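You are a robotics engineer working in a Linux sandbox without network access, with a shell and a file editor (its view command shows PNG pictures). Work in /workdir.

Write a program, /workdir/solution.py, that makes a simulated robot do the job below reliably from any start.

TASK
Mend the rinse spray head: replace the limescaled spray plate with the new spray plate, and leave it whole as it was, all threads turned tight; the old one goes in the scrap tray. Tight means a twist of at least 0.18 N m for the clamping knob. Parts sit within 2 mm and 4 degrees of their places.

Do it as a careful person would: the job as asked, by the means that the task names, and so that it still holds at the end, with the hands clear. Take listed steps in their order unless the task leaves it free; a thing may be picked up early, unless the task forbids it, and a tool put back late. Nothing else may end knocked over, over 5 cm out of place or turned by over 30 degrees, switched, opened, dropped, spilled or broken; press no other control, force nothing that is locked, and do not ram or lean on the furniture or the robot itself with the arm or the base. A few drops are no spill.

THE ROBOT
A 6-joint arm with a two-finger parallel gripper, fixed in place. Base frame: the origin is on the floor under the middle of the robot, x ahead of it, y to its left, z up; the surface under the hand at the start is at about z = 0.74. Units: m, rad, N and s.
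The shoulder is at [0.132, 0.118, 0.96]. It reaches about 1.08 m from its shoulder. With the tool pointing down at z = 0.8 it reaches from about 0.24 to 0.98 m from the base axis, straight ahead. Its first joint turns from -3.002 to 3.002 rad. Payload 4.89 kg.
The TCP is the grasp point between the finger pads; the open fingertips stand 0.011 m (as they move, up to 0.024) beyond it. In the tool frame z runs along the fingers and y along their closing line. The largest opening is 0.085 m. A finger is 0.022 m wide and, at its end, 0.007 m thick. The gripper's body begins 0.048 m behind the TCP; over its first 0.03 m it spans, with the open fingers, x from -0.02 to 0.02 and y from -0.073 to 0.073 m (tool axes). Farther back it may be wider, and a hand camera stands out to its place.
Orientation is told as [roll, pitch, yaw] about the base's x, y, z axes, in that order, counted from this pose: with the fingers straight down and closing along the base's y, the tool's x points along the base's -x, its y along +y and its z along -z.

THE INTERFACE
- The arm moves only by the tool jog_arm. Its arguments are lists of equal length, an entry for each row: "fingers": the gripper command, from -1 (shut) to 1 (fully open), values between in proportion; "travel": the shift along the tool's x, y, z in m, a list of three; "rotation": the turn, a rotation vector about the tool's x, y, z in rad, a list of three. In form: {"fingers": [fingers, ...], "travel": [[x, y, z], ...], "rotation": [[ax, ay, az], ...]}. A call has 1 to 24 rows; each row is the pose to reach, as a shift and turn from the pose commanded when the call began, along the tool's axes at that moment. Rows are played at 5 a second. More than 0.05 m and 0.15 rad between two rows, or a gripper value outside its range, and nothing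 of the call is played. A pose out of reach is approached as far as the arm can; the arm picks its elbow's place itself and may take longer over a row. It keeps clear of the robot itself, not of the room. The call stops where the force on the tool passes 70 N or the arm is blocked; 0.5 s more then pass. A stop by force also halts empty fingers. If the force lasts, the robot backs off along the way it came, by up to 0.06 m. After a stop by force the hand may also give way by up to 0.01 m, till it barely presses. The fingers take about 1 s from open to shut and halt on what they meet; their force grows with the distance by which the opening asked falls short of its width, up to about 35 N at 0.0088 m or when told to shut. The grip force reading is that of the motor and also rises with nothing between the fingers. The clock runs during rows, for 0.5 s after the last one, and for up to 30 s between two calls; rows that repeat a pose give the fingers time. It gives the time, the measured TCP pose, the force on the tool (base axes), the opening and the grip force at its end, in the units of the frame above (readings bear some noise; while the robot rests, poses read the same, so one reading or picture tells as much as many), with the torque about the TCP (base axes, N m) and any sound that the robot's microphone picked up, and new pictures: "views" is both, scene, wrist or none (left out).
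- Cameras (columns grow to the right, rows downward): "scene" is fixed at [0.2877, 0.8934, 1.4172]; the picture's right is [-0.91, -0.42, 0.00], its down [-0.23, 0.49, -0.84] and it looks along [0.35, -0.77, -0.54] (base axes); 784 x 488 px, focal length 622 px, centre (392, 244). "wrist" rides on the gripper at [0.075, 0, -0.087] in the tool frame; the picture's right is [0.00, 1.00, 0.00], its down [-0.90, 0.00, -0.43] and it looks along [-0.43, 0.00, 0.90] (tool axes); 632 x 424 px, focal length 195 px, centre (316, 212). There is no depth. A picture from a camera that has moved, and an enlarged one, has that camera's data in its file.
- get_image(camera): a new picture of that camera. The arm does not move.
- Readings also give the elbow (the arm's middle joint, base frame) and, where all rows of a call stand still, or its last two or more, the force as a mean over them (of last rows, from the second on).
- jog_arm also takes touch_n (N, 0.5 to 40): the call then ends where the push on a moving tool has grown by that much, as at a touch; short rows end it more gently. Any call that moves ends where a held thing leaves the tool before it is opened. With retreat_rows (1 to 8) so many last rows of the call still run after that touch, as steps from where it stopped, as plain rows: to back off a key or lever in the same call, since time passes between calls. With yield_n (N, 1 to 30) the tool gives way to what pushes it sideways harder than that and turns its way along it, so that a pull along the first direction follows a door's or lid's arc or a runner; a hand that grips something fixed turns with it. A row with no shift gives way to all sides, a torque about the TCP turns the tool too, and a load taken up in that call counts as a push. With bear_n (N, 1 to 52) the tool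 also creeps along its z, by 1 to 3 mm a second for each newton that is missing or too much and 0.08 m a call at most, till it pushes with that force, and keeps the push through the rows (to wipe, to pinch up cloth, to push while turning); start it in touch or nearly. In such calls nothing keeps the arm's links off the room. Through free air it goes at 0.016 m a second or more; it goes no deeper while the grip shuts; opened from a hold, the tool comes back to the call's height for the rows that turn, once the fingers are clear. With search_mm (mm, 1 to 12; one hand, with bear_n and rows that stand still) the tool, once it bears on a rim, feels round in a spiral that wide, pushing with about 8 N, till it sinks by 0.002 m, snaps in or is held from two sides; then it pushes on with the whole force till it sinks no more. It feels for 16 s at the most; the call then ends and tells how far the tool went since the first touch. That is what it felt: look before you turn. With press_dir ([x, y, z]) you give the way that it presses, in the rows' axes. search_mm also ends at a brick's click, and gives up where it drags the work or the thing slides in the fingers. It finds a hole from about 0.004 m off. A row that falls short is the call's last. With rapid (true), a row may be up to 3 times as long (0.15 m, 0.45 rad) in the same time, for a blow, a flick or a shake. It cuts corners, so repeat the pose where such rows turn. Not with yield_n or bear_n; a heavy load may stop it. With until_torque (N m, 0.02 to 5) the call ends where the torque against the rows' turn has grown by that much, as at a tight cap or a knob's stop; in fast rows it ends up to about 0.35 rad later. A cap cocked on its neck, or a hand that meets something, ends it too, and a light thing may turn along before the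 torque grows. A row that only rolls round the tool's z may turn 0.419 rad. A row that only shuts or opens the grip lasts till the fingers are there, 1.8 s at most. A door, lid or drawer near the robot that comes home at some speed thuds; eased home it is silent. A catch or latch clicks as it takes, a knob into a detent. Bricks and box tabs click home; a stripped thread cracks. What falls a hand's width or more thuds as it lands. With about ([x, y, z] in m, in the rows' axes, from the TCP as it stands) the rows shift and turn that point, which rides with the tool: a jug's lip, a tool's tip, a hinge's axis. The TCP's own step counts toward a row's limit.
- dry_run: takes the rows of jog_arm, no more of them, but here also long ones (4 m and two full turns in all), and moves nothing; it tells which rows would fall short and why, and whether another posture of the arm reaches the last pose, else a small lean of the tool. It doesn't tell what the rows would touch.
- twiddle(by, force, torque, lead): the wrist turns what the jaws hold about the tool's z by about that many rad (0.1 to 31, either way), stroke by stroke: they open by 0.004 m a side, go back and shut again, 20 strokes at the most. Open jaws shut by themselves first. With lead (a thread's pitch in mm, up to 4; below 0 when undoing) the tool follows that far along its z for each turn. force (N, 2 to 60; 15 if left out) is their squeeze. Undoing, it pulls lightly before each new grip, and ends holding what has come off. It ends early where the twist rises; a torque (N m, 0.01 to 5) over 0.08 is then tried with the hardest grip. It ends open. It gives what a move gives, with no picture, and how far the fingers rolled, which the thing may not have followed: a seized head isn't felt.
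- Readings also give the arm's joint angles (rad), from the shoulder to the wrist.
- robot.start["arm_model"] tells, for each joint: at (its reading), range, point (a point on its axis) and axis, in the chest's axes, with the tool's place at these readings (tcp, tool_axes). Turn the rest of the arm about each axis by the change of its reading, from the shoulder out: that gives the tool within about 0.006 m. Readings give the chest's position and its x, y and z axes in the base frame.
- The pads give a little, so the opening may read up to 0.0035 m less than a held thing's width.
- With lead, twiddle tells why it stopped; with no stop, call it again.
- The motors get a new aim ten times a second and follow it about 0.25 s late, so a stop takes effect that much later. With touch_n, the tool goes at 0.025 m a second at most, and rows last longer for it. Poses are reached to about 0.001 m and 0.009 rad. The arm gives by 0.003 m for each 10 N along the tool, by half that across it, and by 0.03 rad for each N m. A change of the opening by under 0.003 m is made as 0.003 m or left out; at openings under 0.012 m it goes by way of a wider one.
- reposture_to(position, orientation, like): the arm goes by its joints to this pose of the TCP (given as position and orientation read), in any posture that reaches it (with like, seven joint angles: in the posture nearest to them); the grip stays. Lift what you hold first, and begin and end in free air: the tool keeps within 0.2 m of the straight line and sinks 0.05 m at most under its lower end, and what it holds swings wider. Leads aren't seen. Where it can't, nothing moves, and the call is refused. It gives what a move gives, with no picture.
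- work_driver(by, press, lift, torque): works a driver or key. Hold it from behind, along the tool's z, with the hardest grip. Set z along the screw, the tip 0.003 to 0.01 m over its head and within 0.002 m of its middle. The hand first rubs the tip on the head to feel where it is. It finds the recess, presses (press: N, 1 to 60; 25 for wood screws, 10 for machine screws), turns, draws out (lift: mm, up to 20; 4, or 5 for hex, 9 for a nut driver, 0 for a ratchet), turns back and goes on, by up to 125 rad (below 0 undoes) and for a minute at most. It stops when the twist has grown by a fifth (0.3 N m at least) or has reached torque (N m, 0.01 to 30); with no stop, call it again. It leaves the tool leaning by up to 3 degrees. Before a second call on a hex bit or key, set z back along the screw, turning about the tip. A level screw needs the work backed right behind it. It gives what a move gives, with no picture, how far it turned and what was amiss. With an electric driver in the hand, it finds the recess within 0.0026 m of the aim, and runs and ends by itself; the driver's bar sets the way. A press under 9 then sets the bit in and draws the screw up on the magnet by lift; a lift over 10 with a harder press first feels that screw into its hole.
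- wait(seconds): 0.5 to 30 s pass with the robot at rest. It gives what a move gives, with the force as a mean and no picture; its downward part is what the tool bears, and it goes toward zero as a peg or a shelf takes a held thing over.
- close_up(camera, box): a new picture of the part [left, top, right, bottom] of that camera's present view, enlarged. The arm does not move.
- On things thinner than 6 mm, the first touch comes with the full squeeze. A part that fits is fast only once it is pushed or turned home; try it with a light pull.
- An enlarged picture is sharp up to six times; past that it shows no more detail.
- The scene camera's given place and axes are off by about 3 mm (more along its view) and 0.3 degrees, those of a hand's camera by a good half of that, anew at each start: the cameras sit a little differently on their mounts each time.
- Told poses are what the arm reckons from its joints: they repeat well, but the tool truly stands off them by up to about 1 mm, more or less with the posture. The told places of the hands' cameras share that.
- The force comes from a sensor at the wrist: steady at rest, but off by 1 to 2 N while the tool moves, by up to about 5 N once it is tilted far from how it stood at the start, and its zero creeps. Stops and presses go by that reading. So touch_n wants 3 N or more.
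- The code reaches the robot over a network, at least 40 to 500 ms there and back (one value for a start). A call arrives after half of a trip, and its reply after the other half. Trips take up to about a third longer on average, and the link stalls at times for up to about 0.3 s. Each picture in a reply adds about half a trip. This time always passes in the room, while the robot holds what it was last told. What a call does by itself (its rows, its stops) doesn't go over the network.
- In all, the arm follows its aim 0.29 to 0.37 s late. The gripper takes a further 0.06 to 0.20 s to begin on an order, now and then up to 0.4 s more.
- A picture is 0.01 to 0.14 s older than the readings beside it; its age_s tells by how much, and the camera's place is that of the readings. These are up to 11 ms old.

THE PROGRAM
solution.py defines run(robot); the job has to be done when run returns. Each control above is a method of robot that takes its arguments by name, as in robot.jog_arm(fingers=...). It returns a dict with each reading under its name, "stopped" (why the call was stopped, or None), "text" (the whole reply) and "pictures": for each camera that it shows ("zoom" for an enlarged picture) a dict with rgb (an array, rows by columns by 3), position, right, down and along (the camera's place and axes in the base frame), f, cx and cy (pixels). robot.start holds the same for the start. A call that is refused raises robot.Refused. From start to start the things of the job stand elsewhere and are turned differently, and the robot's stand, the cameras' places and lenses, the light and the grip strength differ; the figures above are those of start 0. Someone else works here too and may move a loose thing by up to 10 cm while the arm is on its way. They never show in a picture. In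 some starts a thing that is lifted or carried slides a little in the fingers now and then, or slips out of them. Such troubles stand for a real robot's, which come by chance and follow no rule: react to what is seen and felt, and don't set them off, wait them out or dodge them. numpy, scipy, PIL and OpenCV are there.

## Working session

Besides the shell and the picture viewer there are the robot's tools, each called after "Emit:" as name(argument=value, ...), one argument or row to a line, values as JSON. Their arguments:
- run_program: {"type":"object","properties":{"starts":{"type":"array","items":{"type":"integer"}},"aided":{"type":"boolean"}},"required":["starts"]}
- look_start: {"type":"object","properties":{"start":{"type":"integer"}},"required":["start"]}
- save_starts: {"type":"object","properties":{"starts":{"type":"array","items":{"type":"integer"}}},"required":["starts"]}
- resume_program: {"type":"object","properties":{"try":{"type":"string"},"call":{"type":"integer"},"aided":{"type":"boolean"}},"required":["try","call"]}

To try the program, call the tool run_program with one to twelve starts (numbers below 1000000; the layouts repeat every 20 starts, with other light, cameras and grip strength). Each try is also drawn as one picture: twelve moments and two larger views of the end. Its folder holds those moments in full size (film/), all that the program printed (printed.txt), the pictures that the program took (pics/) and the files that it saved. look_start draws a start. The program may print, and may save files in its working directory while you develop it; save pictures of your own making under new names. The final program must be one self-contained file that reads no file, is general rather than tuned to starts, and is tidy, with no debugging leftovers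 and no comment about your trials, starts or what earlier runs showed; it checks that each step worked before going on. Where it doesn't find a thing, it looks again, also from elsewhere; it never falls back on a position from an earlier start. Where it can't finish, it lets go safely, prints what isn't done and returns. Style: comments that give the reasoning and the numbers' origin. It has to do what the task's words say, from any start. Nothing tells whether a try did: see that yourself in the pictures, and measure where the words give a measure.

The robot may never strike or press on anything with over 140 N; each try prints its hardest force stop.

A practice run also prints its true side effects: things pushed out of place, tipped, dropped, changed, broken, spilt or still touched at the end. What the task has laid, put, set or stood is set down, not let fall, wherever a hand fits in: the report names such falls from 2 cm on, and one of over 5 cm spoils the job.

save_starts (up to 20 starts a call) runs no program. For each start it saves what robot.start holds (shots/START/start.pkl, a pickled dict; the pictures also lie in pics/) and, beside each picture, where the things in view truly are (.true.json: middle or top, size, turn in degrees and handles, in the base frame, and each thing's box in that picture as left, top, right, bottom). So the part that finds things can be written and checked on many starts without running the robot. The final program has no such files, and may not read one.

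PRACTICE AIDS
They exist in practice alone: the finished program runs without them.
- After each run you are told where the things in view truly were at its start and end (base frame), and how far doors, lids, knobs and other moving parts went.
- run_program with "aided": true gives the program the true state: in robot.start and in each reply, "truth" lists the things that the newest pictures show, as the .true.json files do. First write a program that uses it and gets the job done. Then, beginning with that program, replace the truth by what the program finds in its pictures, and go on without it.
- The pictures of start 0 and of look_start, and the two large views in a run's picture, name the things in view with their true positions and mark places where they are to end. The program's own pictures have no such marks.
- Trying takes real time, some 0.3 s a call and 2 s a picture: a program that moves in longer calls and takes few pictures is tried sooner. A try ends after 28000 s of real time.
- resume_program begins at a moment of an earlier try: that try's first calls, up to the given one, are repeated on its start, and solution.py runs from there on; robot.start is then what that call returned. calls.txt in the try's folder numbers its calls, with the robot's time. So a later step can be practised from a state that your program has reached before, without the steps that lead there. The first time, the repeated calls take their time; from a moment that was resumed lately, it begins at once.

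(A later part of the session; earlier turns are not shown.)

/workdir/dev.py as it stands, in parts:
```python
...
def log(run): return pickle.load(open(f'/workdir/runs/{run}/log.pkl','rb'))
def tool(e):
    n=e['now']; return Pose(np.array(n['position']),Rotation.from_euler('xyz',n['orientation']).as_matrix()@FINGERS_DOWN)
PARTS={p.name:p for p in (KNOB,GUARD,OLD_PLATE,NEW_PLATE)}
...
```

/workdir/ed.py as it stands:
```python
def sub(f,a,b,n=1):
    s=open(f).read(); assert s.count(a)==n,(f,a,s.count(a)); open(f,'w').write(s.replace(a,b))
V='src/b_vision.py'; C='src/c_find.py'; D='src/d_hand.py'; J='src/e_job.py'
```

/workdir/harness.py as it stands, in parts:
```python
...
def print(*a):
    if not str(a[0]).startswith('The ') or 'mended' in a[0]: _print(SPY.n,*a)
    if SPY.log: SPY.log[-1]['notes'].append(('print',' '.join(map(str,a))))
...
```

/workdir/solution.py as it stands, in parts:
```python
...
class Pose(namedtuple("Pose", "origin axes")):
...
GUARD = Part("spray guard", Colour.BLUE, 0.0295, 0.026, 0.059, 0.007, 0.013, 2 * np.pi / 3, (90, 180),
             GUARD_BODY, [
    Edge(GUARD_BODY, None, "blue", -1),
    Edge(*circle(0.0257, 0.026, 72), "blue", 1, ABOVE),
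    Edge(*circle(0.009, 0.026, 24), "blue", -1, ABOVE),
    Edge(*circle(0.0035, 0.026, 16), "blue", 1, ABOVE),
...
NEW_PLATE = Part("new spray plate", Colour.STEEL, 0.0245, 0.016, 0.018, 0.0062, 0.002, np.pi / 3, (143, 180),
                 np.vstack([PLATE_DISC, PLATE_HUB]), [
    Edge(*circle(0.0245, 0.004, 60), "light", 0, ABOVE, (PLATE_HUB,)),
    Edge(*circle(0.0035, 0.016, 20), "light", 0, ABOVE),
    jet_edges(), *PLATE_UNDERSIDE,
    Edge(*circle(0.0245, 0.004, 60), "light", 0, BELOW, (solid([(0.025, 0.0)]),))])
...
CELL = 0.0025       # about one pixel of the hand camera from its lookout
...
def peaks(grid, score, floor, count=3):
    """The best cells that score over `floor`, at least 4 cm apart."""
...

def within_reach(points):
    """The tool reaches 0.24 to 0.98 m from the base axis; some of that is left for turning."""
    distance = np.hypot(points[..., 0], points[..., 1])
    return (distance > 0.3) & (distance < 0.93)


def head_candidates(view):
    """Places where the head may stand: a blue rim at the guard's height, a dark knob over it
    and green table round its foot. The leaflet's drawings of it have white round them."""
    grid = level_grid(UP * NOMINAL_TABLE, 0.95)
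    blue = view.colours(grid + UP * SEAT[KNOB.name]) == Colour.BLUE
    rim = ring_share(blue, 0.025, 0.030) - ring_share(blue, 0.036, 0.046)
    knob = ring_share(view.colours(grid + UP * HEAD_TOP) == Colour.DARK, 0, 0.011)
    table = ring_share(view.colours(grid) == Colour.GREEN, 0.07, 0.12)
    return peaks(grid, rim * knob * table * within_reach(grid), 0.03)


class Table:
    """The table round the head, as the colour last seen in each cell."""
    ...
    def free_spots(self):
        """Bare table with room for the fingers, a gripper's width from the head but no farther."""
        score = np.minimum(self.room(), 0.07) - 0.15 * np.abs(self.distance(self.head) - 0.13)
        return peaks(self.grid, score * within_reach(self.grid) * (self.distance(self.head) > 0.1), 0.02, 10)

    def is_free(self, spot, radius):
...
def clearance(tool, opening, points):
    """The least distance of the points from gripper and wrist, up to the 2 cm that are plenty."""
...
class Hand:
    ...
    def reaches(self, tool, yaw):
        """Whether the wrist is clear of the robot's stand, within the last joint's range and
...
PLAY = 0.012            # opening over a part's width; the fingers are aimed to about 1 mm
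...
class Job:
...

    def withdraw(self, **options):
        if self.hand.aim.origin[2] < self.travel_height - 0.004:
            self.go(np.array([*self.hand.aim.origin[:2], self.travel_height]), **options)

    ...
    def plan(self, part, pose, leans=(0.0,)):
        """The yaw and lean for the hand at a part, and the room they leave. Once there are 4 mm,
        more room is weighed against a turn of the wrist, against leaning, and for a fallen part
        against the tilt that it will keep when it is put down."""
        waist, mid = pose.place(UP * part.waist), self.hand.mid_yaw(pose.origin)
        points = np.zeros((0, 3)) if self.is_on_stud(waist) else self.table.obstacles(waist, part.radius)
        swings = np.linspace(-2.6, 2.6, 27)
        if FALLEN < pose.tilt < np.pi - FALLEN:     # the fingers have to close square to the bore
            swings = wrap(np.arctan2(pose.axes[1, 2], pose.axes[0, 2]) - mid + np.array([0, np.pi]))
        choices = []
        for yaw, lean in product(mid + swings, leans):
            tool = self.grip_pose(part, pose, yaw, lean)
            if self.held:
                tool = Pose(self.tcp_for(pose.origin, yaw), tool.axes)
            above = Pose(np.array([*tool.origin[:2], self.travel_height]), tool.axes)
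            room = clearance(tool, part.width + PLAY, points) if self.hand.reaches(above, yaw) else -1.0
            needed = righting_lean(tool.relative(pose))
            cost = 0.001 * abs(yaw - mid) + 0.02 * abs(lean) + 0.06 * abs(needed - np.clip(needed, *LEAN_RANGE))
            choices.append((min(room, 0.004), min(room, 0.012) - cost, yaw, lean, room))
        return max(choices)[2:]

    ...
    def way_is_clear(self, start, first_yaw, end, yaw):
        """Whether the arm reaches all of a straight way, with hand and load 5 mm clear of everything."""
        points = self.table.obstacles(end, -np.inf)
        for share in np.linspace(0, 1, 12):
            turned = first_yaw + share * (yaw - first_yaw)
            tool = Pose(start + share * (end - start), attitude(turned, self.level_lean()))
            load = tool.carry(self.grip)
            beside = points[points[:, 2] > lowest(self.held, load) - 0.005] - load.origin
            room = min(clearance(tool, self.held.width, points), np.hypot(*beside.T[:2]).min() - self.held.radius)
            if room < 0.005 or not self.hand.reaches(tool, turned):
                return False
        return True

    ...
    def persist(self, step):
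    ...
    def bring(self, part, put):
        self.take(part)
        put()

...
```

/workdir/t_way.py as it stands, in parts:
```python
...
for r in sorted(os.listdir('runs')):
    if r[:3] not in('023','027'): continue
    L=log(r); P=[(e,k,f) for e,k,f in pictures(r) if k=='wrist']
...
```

```bash
cd /workdir; python - <<'E'
from ed import *
sub(C,'''def within_reach(points):
    """The tool reaches 0.24 to 0.98 m from the base axis; some of that is left for turning."""
    distance = np.hypot(points[..., 0], points[..., 1])
    return (distance > 0.3) & (distance < 0.93)
''','''def within_reach(points, margin=0.0):
    """Pointing down, the tool reaches 0.24 to 0.98 m from the base axis; leaning, a little farther."""
    distance = np.hypot(points[..., 0], points[..., 1])
    return (distance > 0.26 + margin) & (distance < 1.0 - margin)
''')
sub(C,"rim * knob * table * within_reach(grid), 0.03)","rim * knob * table * within_reach(grid, 0.05), 0.03)")
sub(C,'''        """Bare table with room for the fingers, a gripper's width from the head but no farther."""
        score = np.minimum(self.room(), 0.07) - 0.15 * np.abs(self.distance(self.head) - 0.13)
        return peaks(self.grid, score * within_reach(self.grid) * (self.distance(self.head) > 0.1), 0.02, 10)
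''','''        """Bare table with room for the fingers, a gripper's width from the head but no farther,
        and where a part is still well within reach if someone moves it by 10 cm."""
        score = np.minimum(self.room(), 0.07) - 0.15 * np.abs(self.distance(self.head) - 0.13)
        score *= within_reach(self.grid, 0.15) * (self.distance(self.head) > 0.1)
        return peaks(self.grid, score, 0.02, 10)
''')
sub(J,'''    def withdraw(self, **options):
''','''    def reaches_over(self, tool, yaw):
        """Whether the arm can come down to a pose; far out, it reaches less the higher it is."""
        return self.hand.reaches(Pose(np.array([*tool.origin[:2], self.travel_height]), tool.axes), yaw)

    def withdraw(self, **options):
''')
sub(J,'''            above = Pose(np.array([*tool.origin[:2], self.travel_height]), tool.axes)
            room = clearance(tool, part.width + PLAY, points) if self.hand.reaches(above, yaw) else -1.0
''','''            room = clearance(tool, part.width + PLAY, points) if self.reaches_over(tool, yaw) else -1.0
''')
sub(J,"if room < 0.005 or not self.hand.reaches(tool, turned):","if room < 0.005 or not self.reaches_over(tool, turned):")
E
cat >> t_way.py <<'E'
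    sp=job.table.free_spots(); print('      spots',len(sp),[round(float(job.table.room()[job.table.distance(s)<CELL].max()),3) for s in sp])
E
sed -i "s/not in('023','027')/not in('023','027','031')/" t_way.py
timeout 550 python t_way.py 2>&1 | paste - - | cut -c1-220
cat > exp12.py <<'E'

LIMIT=160
def _run(spy):
    r=spy.get_image(camera='wrist'); spy.start={**spy.start,'pictures':r['pictures']}
    job=Job(spy); h=job.hand; job.head=np.array([0.5055,-0.5945,0.7396]); job.table=Table(job.head); h.opening=0.07
    job.spins={GUARD.name:np.radians(270),NEW_PLATE.name:0.0}
    job.persist(lambda: job.bring(GUARD,job.mount))
    print('end',spy.truth[GUARD.name])
E
cat src/*.py harness.py exp12.py > solution.py
```

```text
023_start120 room 0.014 way-tray 0.12 way-head 0.118 high path-tray 0.117 free 0.045 0.5	      spots 10 [0.089, 0.082, 0.071, 0.072, 0.07, 0.071, 0.071, 0.077, 0.07, 0.07]
023_start121 room 0.02 way-tray 0.12 way-head 0.105 high path-tray 0.12 free 0.045 0.4	      spots 10 [0.081, 0.083, 0.07, 0.07, 0.1, 0.07, 0.077, 0.066, 0.074, 0.07]
023_start122 room 0.019 way-tray 0.12 way-head 0.129 high path-tray 0.117 free 0.058 0.5	      spots 10 [0.078, 0.082, 0.07, 0.098, 0.072, 0.068, 0.07, 0.072, 0.077, 0.07]
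023_start123 room 0.018 way-tray 0.12 way-head 0.128 high path-tray 0.108 free 0.046 0.5	      spots 10 [0.08, 0.072, 0.08, 0.081, 0.07, 0.071, 0.071, 0.1, 0.07, 0.07]
023_start124 room 0.015 way-tray 0.12 way-head 0.149 high path-tray 0.099 free 0.036 0.6	      spots 10 [0.078, 0.079, 0.096, 0.068, 0.07, 0.07, 0.077, 0.064, 0.06, 0.055]
023_start125 room 0.014 way-tray 0.12 way-head 0.14 high path-tray 0.106 free 0.068 0.7	      spots 10 [0.078, 0.072, 0.07, 0.072, 0.074, 0.09, 0.07, 0.069, 0.064, 0.083]
023_start126 room 0.017 way-tray 0.12 way-head 0.105 high path-tray 0.098 free 0.036 0.5	      spots 10 [0.076, 0.071, 0.071, 0.071, 0.072, 0.066, 0.07, 0.066, 0.059, 0.066]
023_start127 room 0.017 way-tray 0.12 way-head 0.135 high path-tray 0.103 free 0.047 0.7	      spots 10 [0.083, 0.076, 0.072, 0.07, 0.071, 0.071, 0.07, 0.083, 0.068, 0.07]
023_start128 room 0.016 way-tray 0.12 way-head 0.14 high path-tray 0.101 free 0.045 0.7	      spots 10 [0.081, 0.07, 0.081, 0.071, 0.072, 0.092, 0.071, 0.07, 0.07, 0.062]
023_start129 room 0.017 way-tray 0.12 way-head 0.137 high path-tray 0.117 free 0.055 0.5	      spots 10 [0.074, 0.077, 0.076, 0.077, 0.071, 0.074, 0.088, 0.068, 0.07, 0.068]
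023_start134 room 0.012 way-tray 0.12 way-head 0.103 high path-tray 0.12 free 0.058 0.5	      spots 10 [0.08, 0.079, 0.079, 0.078, 0.072, 0.07, 0.098, 0.071, 0.095, 0.077]
023_start135 room 0.013 way-tray 0.12 way-head 0.209 high path-tray 0.079 free 0.052 0.7	      spots 10 [0.083, 0.072, 0.07, 0.083, 0.078, 0.075, 0.071, 0.09, 0.072, 0.07]
027_start130 room 0.019 way-tray 0.12 way-head 0.15 high path-tray 0.098 free 0.043 0.5	      spots 10 [0.078, 0.07, 0.078, 0.075, 0.072, 0.095, 0.07, 0.072, 0.068, 0.073]
027_start131 room 0.014 way-tray 0.12 way-head 0.137 high path-tray 0.119 free 0.058 0.8	      spots 10 [0.083, 0.077, 0.078, 0.07, 0.07, 0.067, 0.07, 0.07, 0.07, 0.068]
027_start132 room 0.013 way-tray 0.12 way-head 0.174 high path-tray 0.098 free 0.039 0.7	      spots 10 [0.08, 0.07, 0.08, 0.075, 0.073, 0.07, 0.088, 0.072, 0.072, 0.071]
027_start133 room 0.014 way-tray 0.12 way-head 0.144 high path-tray 0.11 free 0.036 0.5	      spots 10 [0.076, 0.077, 0.07, 0.095, 0.07, 0.074, 0.08, 0.075, 0.072, 0.08]
027_start136 room 0.018 way-tray 0.12 way-head 0.11 high path-tray 0.12 free 0.049 0.5	      spots 10 [0.079, 0.083, 0.085, 0.076, 0.071, 0.073, 0.07, 0.068, 0.068, 0.07]
027_start137 room 0.017 way-tray 0.12 way-head 0.134 high path-tray 0.12 free 0.055 0.5	      spots 10 [0.081, 0.07, 0.086, 0.081, 0.072, 0.077, 0.074, 0.072, 0.07, 0.095]
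027_start138 room 0.015 way-tray 0.12 way-head 0.138 high path-tray 0.117 free 0.058 0.6	      spots 10 [0.083, 0.072, 0.085, 0.081, 0.075, 0.07, 0.072, 0.07, 0.09, 0.072]
027_start139 room 0.019 way-tray 0.12 way-head 0.124 high path-tray 0.109 free 0.048 0.5	      spots 10 [0.077, 0.082, 0.083, 0.075, 0.08, 0.075, 0.073, 0.072, 0.09, 0.068]
027_start144 room 0.014 way-tray 0.12 way-head 0.149 high path-tray 0.099 free 0.034 0.7	      spots 10 [0.081, 0.07, 0.082, 0.103, 0.07, 0.07, 0.077, 0.064, 0.055, 0.056]
027_start145 room 0.019 way-tray 0.12 way-head 0.144 high path-tray 0.104 free 0.043 0.8	      spots 10 [0.074, 0.071, 0.07, 0.072, 0.077, 0.071, 0.083, 0.068, 0.07, 0.064]
027_start154 room 0.012 way-tray 0.12 way-head 0.103 high path-tray 0.12 free 0.058 0.4	      spots 10 [0.082, 0.08, 0.081, 0.08, 0.072, 0.098, 0.068, 0.072, 0.092, 0.07]
027_start155 room 0.014 way-tray 0.12 way-head 0.209 high path-tray 0.079 free 0.051 0.8	      spots 10 [0.083, 0.075, 0.07, 0.085, 0.078, 0.077, 0.072, 0.092, 0.075, 0.07]
031_start100 room 0.018 way-tray 0.12 way-head 0.118 high path-tray 0.117 free 0.046 0.5	      spots 10 [0.087, 0.082, 0.07, 0.07, 0.07, 0.07, 0.07, 0.077, 0.07, 0.072]
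031_start101 room 0.018 way-tray 0.12 way-head 0.105 high path-tray 0.12 free 0.049 0.4	      spots 10 [0.077, 0.082, 0.07, 0.07, 0.097, 0.07, 0.079, 0.065, 0.074, 0.07]
031_start105 room 0.015 way-tray 0.12 way-head 0.144 high path-tray 0.104 free 0.041 0.9	      spots 10 [0.078, 0.072, 0.07, 0.072, 0.073, 0.088, 0.071, 0.065, 0.07, 0.071]
031_start114 room 0.013 way-tray 0.12 way-head 0.134 high path-tray 0.117 free 0.052 0.5	      spots 10 [0.079, 0.08, 0.07, 0.078, 0.076, 0.072, 0.075, 0.074, 0.095, 0.095]
031_start116 room 0.018 way-tray 0.12 way-head 0.11 high path-tray 0.12 free 0.053 0.5	      spots 10 [0.083, 0.08, 0.086, 0.078, 0.07, 0.072, 0.07, 0.066, 0.07, 0.07]
031_start12 room 0.013 way-tray 0.12 way-head 0.174 high path-tray 0.098 free 0.04 0.7	      spots 10 [0.08, 0.07, 0.08, 0.075, 0.073, 0.07, 0.091, 0.073, 0.07, 0.071]
031_start135 room 0.013 way-tray 0.12 way-head 0.209 high path-tray 0.079 free 0.052 0.9	      spots 10 [0.083, 0.072, 0.07, 0.083, 0.078, 0.075, 0.071, 0.092, 0.072, 0.07]
031_start145 room 0.019 way-tray 0.12 way-head 0.144 high path-tray 0.104 free 0.044 0.7	      spots 10 [0.074, 0.071, 0.071, 0.072, 0.076, 0.072, 0.083, 0.067, 0.07, 0.064]
031_start15 room 0.013 way-tray 0.12 way-head 0.209 high path-tray 0.079 free 0.052 0.8	      spots 10 [0.08, 0.07, 0.08, 0.08, 0.07, 0.071, 0.072, 0.09, 0.07, 0.07]
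031_start18 room 0.015 way-tray 0.12 way-head 0.138 high path-tray 0.117 free 0.055 0.6	      spots 10 [0.08, 0.083, 0.084, 0.1, 0.07, 0.072, 0.068, 0.072, 0.07, 0.07]
031_start4 room 0.015 way-tray 0.12 way-head 0.149 high path-tray 0.099 free 0.037 0.7	      spots 10 [0.077, 0.077, 0.095, 0.07, 0.07, 0.07, 0.075, 0.065, 0.059, 0.055]
031_start9 room 0.017 way-tray 0.12 way-head 0.137 high path-tray 0.117 free 0.056 0.7	      spots 10 [0.078, 0.08, 0.076, 0.08, 0.072, 0.072, 0.09, 0.072, 0.07, 0.071]
```

Emit:
resume_program(
  try="031_start135",
  call=181,
  aided=true,
)

```text
start 135: the program ran to its end; ended at 367 s after 26 calls; force stops 0; side effects: none; picture: runs/032_start135/film.png
truly, at the start (base frame, m): new spray plate middle [0.361, -0.694, 0.748], turned 66.0 degrees; spray guard middle [0.505, -0.595, 0.866], turned 180.0 degrees; clamping knob middle [0.505, -0.595, 0.887], turned 180.0 degrees; limescaled spray plate middle [0.505, -0.595, 0.863], turned 180.0 degrees; scrap tray top [0.505, -0.738, 0.744], turned 163.0 degrees
truly, at the end (base frame, m): new spray plate middle [0.505, -0.595, 0.863], turned 61.0 degrees; spray guard middle [0.504, -0.595, 0.866], turned 61.0 degrees; clamping knob middle [0.386, -0.545, 0.748], turned 97.0 degrees; limescaled spray plate middle [0.504, -0.739, 0.752], turned 179.0 degrees; scrap tray top [0.505, -0.738, 0.744], turned 163.0 degrees; scrap tray middle [0.505, -0.738, 0.752], turned 163.0 degrees; spray head leaflet middle [0.501, -0.929, 0.873], turned -179.0 degrees
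26 end {'name': 'spray guard', 'centre': [0.504, -0.595, 0.866], 'size': [0.059, 0.058, 0.026], 'yaw': 61.0, 'tilt': 0, 'foot_top_z': [0.853, 0.879]}
```

```bash
cd /workdir; cat src/*.py harness.py > solution.py
```

```text
(no output)
```

Emit:
run_program(
  starts=[135,175,140,141,142,143,146,147,148,149,150,151],
  aided=true,
)

```text
start 135: the program ran to its end; ended at 477 s after 256 calls; force stops 0; side effects: none; picture: runs/033_start135/film.png
truly, at the start (base frame, m): new spray plate middle [0.361, -0.694, 0.748], turned 66.0 degrees; spray guard middle [0.505, -0.595, 0.866], turned 180.0 degrees; clamping knob middle [0.505, -0.595, 0.887], turned 180.0 degrees; limescaled spray plate middle [0.505, -0.595, 0.863], turned 180.0 degrees; scrap tray top [0.505, -0.738, 0.744], turned 163.0 degrees
truly, at the end (base frame, m): new spray plate middle [0.505, -0.595, 0.863], turned 60.0 degrees; spray guard middle [0.505, -0.594, 0.866], turned -179.0 degrees; clamping knob middle [0.505, -0.595, 0.887], turned -136.0 degrees; limescaled spray plate middle [0.503, -0.739, 0.752], turned -170.0 degrees; scrap tray top [0.505, -0.738, 0.744], turned 163.0 degrees; spray head leaflet middle [0.501, -0.929, 0.873], turned -179.0 degrees; scrap tray middle [0.505, -0.738, 0.752], turned 163.0 degrees
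154 Setback: the spray guard is no longer where it was seen.
253 The spray head is mended.

start 175: the program ran to its end; ended at 437 s after 243 calls; force stops 0; side effects: none; picture: runs/033_start175/film.png
truly, at the start (base frame, m): new spray plate middle [0.361, -0.694, 0.748], turned 66.0 degrees; spray guard middle [0.505, -0.595, 0.866], turned 180.0 degrees; clamping knob middle [0.505, -0.595, 0.887], turned 180.0 degrees; limescaled spray plate middle [0.505, -0.595, 0.863], turned 180.0 degrees; scrap tray top [0.505, -0.738, 0.744], turned 163.0 degrees
truly, at the end (base frame, m): new spray plate middle [0.504, -0.595, 0.863], turned 61.0 degrees; spray guard middle [0.505, -0.595, 0.866], turned -179.0 degrees; clamping knob middle [0.505, -0.595, 0.887], turned -135.0 degrees; limescaled spray plate middle [0.504, -0.739, 0.752], turned 180.0 degrees; scrap tray top [0.505, -0.738, 0.744], turned 163.0 degrees; spray head leaflet middle [0.501, -0.929, 0.873], turned -179.0 degrees; scrap tray middle [0.505, -0.738, 0.752], turned 163.0 degrees
240 The spray head is mended.

start 140: the program ran to its end; ended at 486 s after 260 calls; force stops 0; side effects: none; picture: runs/033_start140/film.png
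truly, at the start (base frame, m): new spray plate middle [0.511, 0.362, 0.748], turned -74.0 degrees; spray guard middle [0.595, 0.305, 0.866], turned -90.0 degrees; clamping knob middle [0.595, 0.305, 0.887], turned -90.0 degrees; limescaled spray plate middle [0.595, 0.305, 0.863], turned -90.0 degrees; scrap tray top [0.743, 0.29, 0.744], turned 88.0 degrees; scrap tray middle [0.743, 0.29, 0.752], turned 88.0 degrees
truly, at the end (base frame, m): new spray plate middle [0.596, 0.305, 0.863], turned -90.0 degrees; spray guard middle [0.595, 0.304, 0.866], turned -89.0 degrees; clamping knob middle [0.595, 0.305, 0.887], turned -55.0 degrees; limescaled spray plate middle [0.744, 0.289, 0.752], turned -101.0 degrees; scrap tray top [0.743, 0.29, 0.744], turned 88.0 degrees; spray head leaflet middle [0.929, 0.309, 0.873], turned -90.0 degrees; scrap tray middle [0.743, 0.29, 0.752], turned 88.0 degrees
137 Setback: the fingers did not close on the new spray plate.
257 The spray head is mended.

start 141: the program ran to its end; ended at 440 s after 242 calls; force stops 0; side effects: none; picture: runs/033_start141/film.png
truly, at the start (base frame, m): new spray plate middle [0.506, -0.573, 0.748], turned 77.0 degrees; spray guard middle [0.395, -0.595, 0.866], turned -90.0 degrees; clamping knob middle [0.395, -0.595, 0.887], turned -90.0 degrees; limescaled spray plate middle [0.395, -0.595, 0.863], turned -90.0 degrees; scrap tray top [0.47, -0.434, 0.744], turned -88.0 degrees
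truly, at the end (base frame, m): new spray plate middle [0.395, -0.595, 0.863], turned 30.0 degrees; spray guard middle [0.395, -0.594, 0.866], turned -89.0 degrees; clamping knob middle [0.395, -0.595, 0.887], turned -35.0 degrees; limescaled spray plate middle [0.47, -0.435, 0.752], turned -83.0 degrees; scrap tray top [0.47, -0.434, 0.744], turned -88.0 degrees; spray head leaflet middle [0.714, -0.595, 0.873], turned -90.0 degrees; scrap tray middle [0.47, -0.434, 0.752], turned -88.0 degrees
239 The spray head is mended.

start 142: the program ran to its end; ended at 418 s after 242 calls; force stops 0; side effects: none; picture: runs/033_start142/film.png
truly, at the start (base frame, m): new spray plate middle [0.68, 0.308, 0.748], turned 26.0 degrees; spray guard middle [0.545, 0.305, 0.866], turned -90.0 degrees; clamping knob middle [0.545, 0.305, 0.887], turned -90.0 degrees; limescaled spray plate middle [0.545, 0.305, 0.863], turned -90.0 degrees; scrap tray top [0.637, 0.431, 0.744], turned -95.0 degrees
truly, at the end (base frame, m): new spray plate middle [0.545, 0.305, 0.863], turned 30.0 degrees; spray guard middle [0.545, 0.305, 0.866], turned -89.0 degrees; clamping knob middle [0.545, 0.305, 0.887], turned -54.0 degrees; limescaled spray plate middle [0.637, 0.43, 0.752], turned -86.0 degrees; scrap tray top [0.637, 0.431, 0.744], turned -95.0 degrees; scrap tray middle [0.637, 0.431, 0.752], turned -95.0 degrees; spray head leaflet middle [0.88, 0.306, 0.873], turned -90.0 degrees
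239 The spray head is mended.

start 143: the program ran to its end; ended at 469 s after 239 calls; force stops 0; side effects: none; picture: runs/033_start143/film.png
truly, at the start (base frame, m): new spray plate middle [0.236, -0.723, 0.748], turned -61.0 degrees; spray guard middle [0.405, -0.595, 0.866], turned 180.0 degrees; clamping knob middle [0.405, -0.595, 0.887], turned 180.0 degrees; limescaled spray plate middle [0.405, -0.595, 0.863], turned 180.0 degrees; scrap tray top [0.369, -0.723, 0.744], turned 67.0 degrees; pan support middle [-0.02, -0.745, 0.771], turned 160.0 degrees; spill ring middle [-0.179, -0.745, 0.749], turned 180.0 degrees; small burner cap middle [-0.11, -0.578, 0.747], turned 180.0 degrees; large burner head middle [-0.2, -0.578, 0.753], turned -110.0 degrees
truly, at the end (base frame, m): new spray plate middle [0.405, -0.595, 0.863], turned -60.0 degrees; spray guard middle [0.405, -0.596, 0.866], turned -179.0 degrees; clamping knob middle [0.405, -0.595, 0.887], turned -130.0 degrees; limescaled spray plate middle [0.369, -0.724, 0.752], turned 172.0 degrees; scrap tray top [0.369, -0.723, 0.744], turned 67.0 degrees; spray head leaflet middle [0.405, -0.914, 0.873], turned 180.0 degrees; scrap tray middle [0.369, -0.723, 0.752], turned 67.0 degrees
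236 The spray head is mended.

start 146: the program ran to its end; ended at 237 s after 112 calls; force stops 0; side effects: spray nut on the floor; picture: runs/033_start146/film.png
truly, at the start (base frame, m): new spray plate middle [0.635, -0.524, 0.748], turned -114.0 degrees; spray guard middle [0.417, -0.495, 0.866], turned -45.0 degrees; clamping knob middle [0.417, -0.495, 0.887], turned -45.0 degrees; limescaled spray plate middle [0.417, -0.495, 0.863], turned -45.0 degrees; scrap tray top [0.477, -0.409, 0.744], turned -115.0 degrees
truly, at the end (base frame, m): new spray plate middle [0.635, -0.524, 0.748], turned -114.0 degrees; spray guard middle [0.417, -0.495, 0.866], turned -45.0 degrees; limescaled spray plate middle [0.417, -0.495, 0.863], turned -45.0 degrees; scrap tray top [0.477, -0.409, 0.744], turned -115.0 degrees; spray head leaflet middle [0.626, -0.284, 0.873], turned -46.0 degrees; scrap tray middle [0.477, -0.409, 0.752], turned -115.0 degrees
67 Setback: the clamping knob has slipped out of the fingers.
109 Stopped: the clamping knob was not found. Not done: take off the clamping knob; take off the spray guard; lay the limescaled plate in the scrap tray; fit the new spray plate; put the spray guard back; screw the clamping knob tight; check the scrap tray.

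start 147: the program ran to its end; ended at 430 s after 240 calls; force stops 0; side effects: none; picture: runs/033_start147/film.png
truly, at the start (base frame, m): new spray plate middle [0.552, 0.091, 0.748], turned -128.0 degrees; spray guard middle [0.545, 0.205, 0.866], turned -90.0 degrees; clamping knob middle [0.545, 0.205, 0.887], turned -90.0 degrees; limescaled spray plate middle [0.545, 0.205, 0.863], turned -90.0 degrees; scrap tray top [0.662, 0.251, 0.744], turned -78.0 degrees
truly, at the end (base frame, m): new spray plate middle [0.545, 0.205, 0.863], turned -91.0 degrees; spray guard middle [0.545, 0.205, 0.866], turned -90.0 degrees; clamping knob middle [0.545, 0.205, 0.887], turned -38.0 degrees; limescaled spray plate middle [0.662, 0.251, 0.752], turned -110.0 degrees; scrap tray top [0.662, 0.251, 0.744], turned -78.0 degrees; spray head leaflet middle [0.864, 0.205, 0.873], turned -90.0 degrees; scrap tray middle [0.662, 0.251, 0.752], turned -78.0 degrees
237 The spray head is mended.

start 148: the program ran to its end; ended at 436 s after 240 calls; force stops 0; side effects: none; picture: runs/033_start148/film.png
truly, at the start (base frame, m): new spray plate middle [0.715, 0.294, 0.748], turned 5.0 degrees; spray guard middle [0.545, 0.305, 0.866], turned -90.0 degrees; clamping knob middle [0.545, 0.305, 0.887], turned -90.0 degrees; limescaled spray plate middle [0.545, 0.305, 0.863], turned -90.0 degrees; scrap tray top [0.589, 0.423, 0.744], turned -98.0 degrees; spray head leaflet middle [0.864, 0.305, 0.873], turned -90.0 degrees; pan support middle [0.695, -0.12, 0.771], turned -110.0 degrees; scrap tray middle [0.589, 0.423, 0.752], turned -98.0 degrees
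truly, at the end (base frame, m): new spray plate middle [0.546, 0.305, 0.863], turned 30.0 degrees; spray guard middle [0.545, 0.306, 0.866], turned -89.0 degrees; clamping knob middle [0.545, 0.305, 0.887], turned -57.0 degrees; limescaled spray plate middle [0.59, 0.423, 0.752], turned -85.0 degrees; scrap tray top [0.589, 0.423, 0.744], turned -98.0 degrees; scrap tray middle [0.589, 0.423, 0.752], turned -98.0 degrees; spray head leaflet middle [0.864, 0.305, 0.873], turned -90.0 degrees
237 The spray head is mended.

start 149: the program ran to its end; ended at 462 s after 245 calls; force stops 0; side effects: none; picture: runs/033_start149/film.png
truly, at the start (base frame, m): new spray plate middle [0.574, 0.09, 0.748], turned -104.0 degrees; spray guard middle [0.545, 0.205, 0.866], turned -90.0 degrees; clamping knob middle [0.545, 0.205, 0.887], turned -90.0 degrees; limescaled spray plate middle [0.545, 0.205, 0.863], turned -90.0 degrees; scrap tray top [0.636, 0.339, 0.744], turned -83.0 degrees
truly, at the end (base frame, m): new spray plate middle [0.546, 0.205, 0.863], turned -90.0 degrees; spray guard middle [0.545, 0.204, 0.866], turned -90.0 degrees; clamping knob middle [0.545, 0.205, 0.887], turned -33.0 degrees; limescaled spray plate middle [0.637, 0.34, 0.752], turned -95.0 degrees; scrap tray top [0.636, 0.339, 0.744], turned -83.0 degrees; spray head leaflet middle [0.866, 0.202, 0.873], turned -90.0 degrees; scrap tray middle [0.636, 0.339, 0.752], turned -83.0 degrees
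242 The spray head is mended.

start 150: the program ran to its end; ended at 465 s after 261 calls; force stops 0; side effects: none; picture: runs/033_start150/film.png
truly, at the start (base frame, m): new spray plate middle [0.728, 0.349, 0.748], turned 9.0 degrees; spray guard middle [0.595, 0.355, 0.866], turned -90.0 degrees; clamping knob middle [0.595, 0.355, 0.887], turned -90.0 degrees; limescaled spray plate middle [0.595, 0.355, 0.863], turned -90.0 degrees; scrap tray top [0.628, 0.477, 0.744], turned -95.0 degrees
truly, at the end (base frame, m): new spray plate middle [0.596, 0.355, 0.863], turned -30.0 degrees; spray guard middle [0.595, 0.354, 0.866], turned -89.0 degrees; clamping knob middle [0.595, 0.355, 0.887], turned -40.0 degrees; limescaled spray plate middle [0.631, 0.479, 0.752], turned 30.0 degrees; scrap tray top [0.628, 0.477, 0.744], turned -95.0 degrees; scrap tray middle [0.628, 0.477, 0.752], turned -95.0 degrees; spray head leaflet middle [0.914, 0.355, 0.873], turned -90.0 degrees
114 Setback: the limescaled spray plate has slipped out of the fingers.
258 The spray head is mended.

start 151: the program ran to its end; ended at 431 s after 246 calls; force stops 0; side effects: none; picture: runs/033_start151/film.png
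truly, at the start (base frame, m): new spray plate middle [0.636, 0.134, 0.748], turned 158.0 degrees; spray guard middle [0.545, 0.205, 0.866], turned -90.0 degrees; clamping knob middle [0.545, 0.205, 0.887], turned -90.0 degrees; limescaled spray plate middle [0.545, 0.205, 0.863], turned -90.0 degrees; scrap tray top [0.645, 0.341, 0.744], turned -94.0 degrees
truly, at the end (base frame, m): new spray plate middle [0.545, 0.205, 0.863], turned 150.0 degrees; spray guard middle [0.545, 0.205, 0.866], turned -90.0 degrees; clamping knob middle [0.545, 0.205, 0.887], turned -53.0 degrees; limescaled spray plate middle [0.645, 0.341, 0.752], turned -80.0 degrees; scrap tray top [0.645, 0.341, 0.744], turned -94.0 degrees; spray head leaflet middle [0.861, 0.205, 0.873], turned -88.0 degrees; scrap tray middle [0.645, 0.341, 0.752], turned -94.0 degrees
243 The spray head is mended.
```

```bash
cd /workdir; python rep.py c 033_start146 58 72 | cut -c1-230; python rep.py e 033_start146 033_start150 | cut -c1-250; python - <<'E'
from dev import *
import os
# all slips so far
for r in sorted(os.listdir('runs')):
    if not os.path.exists(f'runs/{r}/log.pkl'): continue
    try: L=log(r)
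    except Exception: continue
    for i,e in enumerate(L):
        for n in e['notes']:
            if n[0]=='print' and 'slipped' in n[1]:
                nm=[p for p in PARTS if p in n[1]][0]
                # time since grip
                j=i
                while j>0 and not L[j]['tag'].split('/')[-1] in('grasp','knob_is_free'): j-=1
                after=next((x['truth'][nm] for x in L[i+1:i+12] if x['pics'] and nm in x['truth']),{})
                print(r,e['n'],nm[:8],'/'.join(e['tag'].split('/')[-2:]),'t',round(L[i-1]['now']['clock']-L[j]['now']['clock'],1),round(e['now']['clock']-L[j]['now']['clock'],1),np.round(L[i-1]['now']['position'],3),np.round(e['now']['position'],3),after.get('centre'),after.get('tilt'))
E
```

```text
58 jog_a unscrew/grip_knob 118.0 [0.4166, -0.4949, 0.9114] [1.9, 2.1, 0.4] 0.02 0.0273 j7 2.796   
59 jog_a take/unscrew 121.5 [0.417, -0.4949, 0.9122] [2.8, 2.6, 2.2] -0.02 0.0273 j7 -2.803   
60 jog_a unscrew/knob_is_free 123.1 [0.417, -0.4949, 0.9121] [2.8, 2.1, -0.8] -0.02 0.0273 j7 -2.81 {'touch_n': 4} stopped in row 5: the force on the tool changed by as much as was asked; the commanded pose now lies 
61 jog_a unscrew/grip_knob 124.7 [0.4159, -0.4954, 0.9123] [-0.6, 0.6, -0.8] 0.01 0.04 j7 -2.805   
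62 jog_a unscrew/grip_knob 128.3 [0.4158, -0.4954, 0.9123] [-0.1, 0.4, 0.5] 0.0 0.04 j7 2.798   
63 jog_a unscrew/grip_knob 129.3 [0.4158, -0.4954, 0.9123] [-0.2, 0.3, 0.5] 0.01 0.04 j7 2.798   
64 jog_a unscrew/grip_knob 131.0 [0.4167, -0.4947, 0.9124] [1.2, 2.5, 0.4] -0.01 0.0275 j7 2.798   
65 jog_a take/unscrew 134.7 [0.4167, -0.495, 0.913] [3.0, 2.0, 2.8] 0.0 0.0275 j7 -2.808   
66 jog_a unscrew/knob_is_free 136.5 [0.4161, -0.4949, 0.9153] [3.0, 1.0, -0.5] 0.0 0.0275 j7 -2.808 {'touch_n': 4}  
67 jog_a hold/withdraw 137.8 [0.4152, -0.4957, 0.936] [-0.5, 0.3, 0.1] 0.0 0.0 j7 -2.805 {'touch_n': 15} stopped in row 5: the held thing left the tool; the commanded pose is now the measured one 
68 jog_a recover 139.4 [0.4152, -0.4957, 0.9361] [-0.6, 0.6, -0.3] 0.0 0.0328 j7 -2.805   ['heard: thud']
69 jog_a recover 140.4 [0.4152, -0.4955, 0.9454] [-0.1, 0.9, 0.3] -0.01 0.0328 j7 -2.805   ['heard: thud, thud']
70 jog_a feel_top/travel 145.3 [0.417, -0.4948, 0.9416] [-0.7, 0.3, -0.5] 0.01 0.0 j7 0.002   
71 jog_a take/feel_top 148.4 [0.4171, -0.4951, 0.9135] [-0.1, 0.1, 1.0] 0.02 0.0 j7 0.0 {'touch_n': 4} stopped in row 12: the force on the tool changed by as much as was asked; the commanded pose now lie 
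72 jog_a take/feel_top 149.3 [0.4169, -0.4949, 0.9256] [0.6, 0.0, -0.1] 0.01 0.0 j7 -0.003   
033_start146
67 jog_arm bring:clamp/take/unscrew/hold/withdraw t=137.8 clamping k [0.416, -0.495, 0.896]->[0.386, -0.511, 0.883] rel [ 0.  0. 19.]->[13. 30. 53.] tilt 0->136 w=0.0 stopped in row 5: the held thing left the tool; the commanded pose is 
68 jog_arm recover t=139.4 clamping k [0.386, -0.511, 0.883]->[0.617, -1.072, 0.754] rel [13. 30. 53.]->[ 588. -165.  182.] tilt 136->90 w=0.0328 
69 jog_arm recover t=140.4 clamping k [0.617, -1.072, 0.754]->[1.002, -1.425, 0.084] rel [ 588. -165.  182.]->[ 965. -527.  861.] tilt 90->132 w=0.0328 
70 jog_arm bring:clamp/take/feel_top/travel t=145.3 clamping k [1.002, -1.425, 0.084]->[1.888, -2.175, 0.008] rel [ 965. -527.  861.]->[-2122.   697.   932.] tilt 132->180 w=0.0 
033_start150
114 jog_arm scrap/set_down/carry_in_low/travel t=209.9 limescaled [0.595, 0.355, 0.923]->[0.417, 0.483, 0.752] rel [ 1. -1. 22.]->[ 91. 108. 195.] tilt 0->5 w=0.0052 stopped in row 5: the held thing left the tool; the commanded pose is 
115 jog_arm recover t=211.9 limescaled [0.417, 0.483, 0.752]->[0.418, 0.484, 0.748] rel [ 91. 108. 195.]->[ 89. 107. 199.] tilt 5->0 w=0.0331 Traceback (most recent call last):
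  File "<stdin>", line 9, in <module>
KeyError: 'notes'
```

View /workdir/runs/033_start146/film.png

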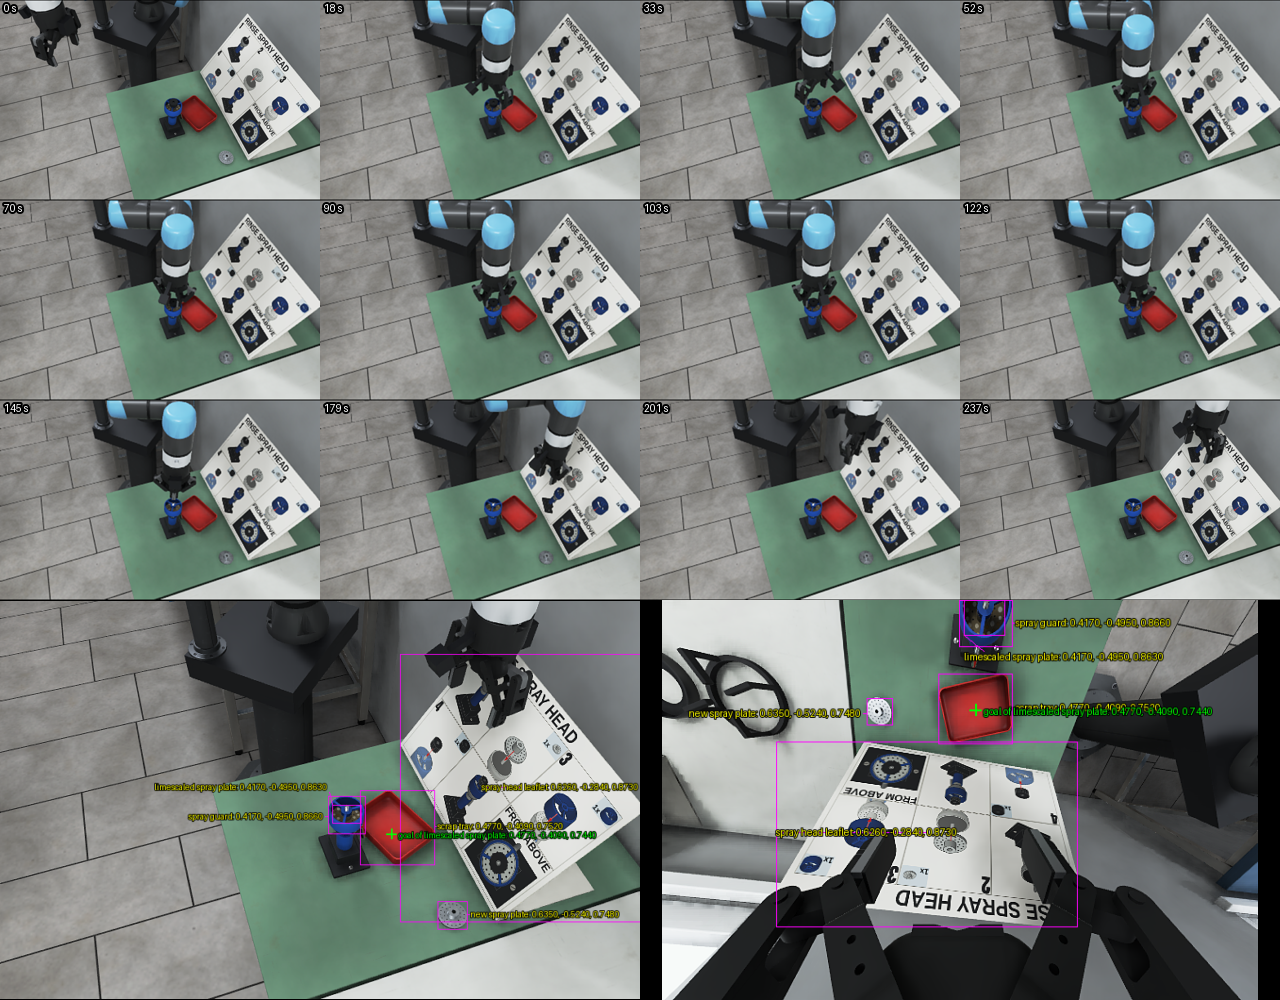

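```bash
cd /workdir; python - <<'E'
from dev import *
import os
tot=0
for r in sorted(os.listdir('runs')):
    if not os.path.exists(f'runs/{r}/log.pkl'): continue
    try: L=log(r)
    except Exception: continue
    if not L or 'notes' not in L[0]: continue
    full=any('prepare' in e['tag'] for e in L[:5]); tot+=full
    for i,e in enumerate(L):
        for n in e['notes']:
            if n[0]=='print' and 'slipped' in n[1] and full:
                nm=[p for p in PARTS if p in n[1]][0]
                after=[x['truth'][nm] for x in L[i+1:i+6] if nm in x['truth']][-1]
                print(r,e['n'],nm[:8],'/'.join(e['tag'].split('/')[-2:]),np.round(e['now']['position'],3),'w',L[i-1]['now']['width'],'F',L[i-1]['now']['grasp_force'],'->',after.get('centre'),after.get('tilt'))
print(tot,'full runs')
E
```

```text
009_start6 101 spray gu carry_to/travel [ 0.296 -0.445  0.93 ] w 0.0585 F 31.9 -> [0.319, -0.455, 0.753] 0
009_start6 140 limescal hold/withdraw [ 0.416 -0.494  0.913] w 0.0168 F 33.0 -> [0.417, -0.495, 0.863] 0
010_start10 120 limescal hold/withdraw [0.594 0.355 0.909] w 0.0168 F 37.5 -> [0.595, 0.355, 0.863] 0
010_start3 120 limescal set_down/carry_to [ 0.369 -0.723  0.835] w 0.0168 F 38.7 -> [0.337, -0.693, 0.755] 143
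011_start114 145 new spra hold/withdraw [ 0.328 -0.804  0.893] w 0.018 F 33.9 -> [0.333, -0.809, 0.748] 0
011_start116 95 spray gu set_down/carry_to [0.546 0.125 0.826] w 0.0575 F 37.5 -> [0.488, 0.167, 0.753] 180
017_start100 339 new spra hold/withdraw [0.513 0.467 0.819] w 0.0173 F 28.8 -> [0.512, 0.467, 0.748] 0
017_start105 219 limescal  [0.744 0.131 0.906] w 0.0167 F 40.9 -> [0.812, 0.07, 0.748] 0
017_start105 288 new spra hold/withdraw [0.688 0.257 0.83 ] w 0.0167 F 40.0 -> [0.676, 0.258, 0.748] 0
019_start100 457 spray gu carry_to/travel [0.596 0.435 0.829] w 0.0587 F 28.7 -> [0.597, 0.435, 0.753] 0
019_start100 481 spray gu park/set_down [0.475 0.254 0.796] w 0.0585 F 27.3 -> [0.475, 0.255, 0.753] 0
019_start101 749 spray gu carry_to/travel [ 0.283 -0.539  0.946] w 0.0583 F 38.6 -> [0.405, -0.521, 0.753] 180
019_start116 356 spray gu hold/withdraw [0.541 0.126 0.905] w 0.0584 F 37.9 -> [0.546, 0.127, 0.753] 180
019_start116 775 spray gu inspect/travel [0.64  0.443 1.069] w 0.0544 F 37.3 -> [0.583, 0.338, 0.753] 0
019_start116 812 limescal hold/withdraw [0.544 0.255 0.931] w 0.0168 F 38.8 -> [0.545, 0.255, 0.863] 0
020_start101 411 limescal hold/withdraw [ 0.275 -0.541  0.861] w 0.0168 F 41.7 -> [0.272, -0.547, 0.748] 0
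020_start105 434 limescal hold/withdraw [0.471 0.204 0.867] w 0.018 F 40.8 -> [0.476, 0.215, 0.748] 0
020_start116 230 spray gu carry_to/travel [0.425 0.304 0.824] w 0.0575 F 38.4 -> [0.425, 0.304, 0.753] 0
020_start116 568 limescal hold/withdraw [0.716 0.167 0.89 ] w 0.0487 F 38.1 -> [0.693, 0.247, 0.748] 0
021_start100 111 limescal carry_to/travel [0.586 0.357 0.945] w 0.0467 F 26.9 -> [0.547, 0.394, 0.748] 180
021_start116 131 limescal hold/withdraw [0.539 0.252 0.906] w 0.0464 F 34.1 -> [0.545, 0.255, 0.863] 0
023_start135 110 limescal hold/withdraw [ 0.505 -0.595  0.909] w 0.0165 F 33.4 -> [0.505, -0.595, 0.863] 0
026_start100 148 limescal carry_to/travel [0.72  0.306 0.946] w 0.0168 F 28.4 -> [0.785, 0.312, 0.752] 0
026_start100 208 new spra carry_to/travel [0.569 0.413 0.946] w 0.018 F 29.1 -> [0.544, 0.387, 0.748] 0
026_start101 338 new spra hold/withdraw [ 0.516 -0.674  0.835] w 0.0485 F 41.5 -> [0.522, -0.661, 0.748] 180
026_start105 179 new spra hold/withdraw [0.545 0.058 0.869] w 0.0176 F 41.2 -> [0.543, 0.059, 0.748] 0
026_start116 94 spray gu park/set_down [0.544 0.125 0.797] w 0.0575 F 38.7 -> [0.545, 0.116, 0.753] 0
026_start116 165 limescal hold/withdraw [0.541 0.125 0.892] w 0.0164 F 38.7 -> [0.541, 0.128, 0.748] 0
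026_start116 183 limescal hold/withdraw [0.54  0.128 0.822] w 0.0168 F 39.2 -> [0.54, 0.128, 0.748] 0
026_start116 226 new spra hold/withdraw [0.635 0.163 0.945] w 0.0168 F 38.9 -> [0.638, 0.163, 0.748] 0
026_start116 263 new spra hold/withdraw [0.541 0.126 0.938] w 0.0181 F 38.9 -> [0.549, 0.13, 0.748] 0
027_start145 113 limescal carry_to/travel [0.726 0.136 0.946] w 0.018 F 41.0 -> [0.695, 0.138, 0.752] 0
033_start146 67 clamping hold/withdraw [ 0.415 -0.496  0.936] w 0.0275 F 40.6 -> [1.888, -2.175, 0.008] 180
033_start150 114 limescal carry_in_low/travel [0.547 0.426 0.946] w 0.0168 F 28.7 -> [0.418, 0.484, 0.748] 0
99 full runs
```

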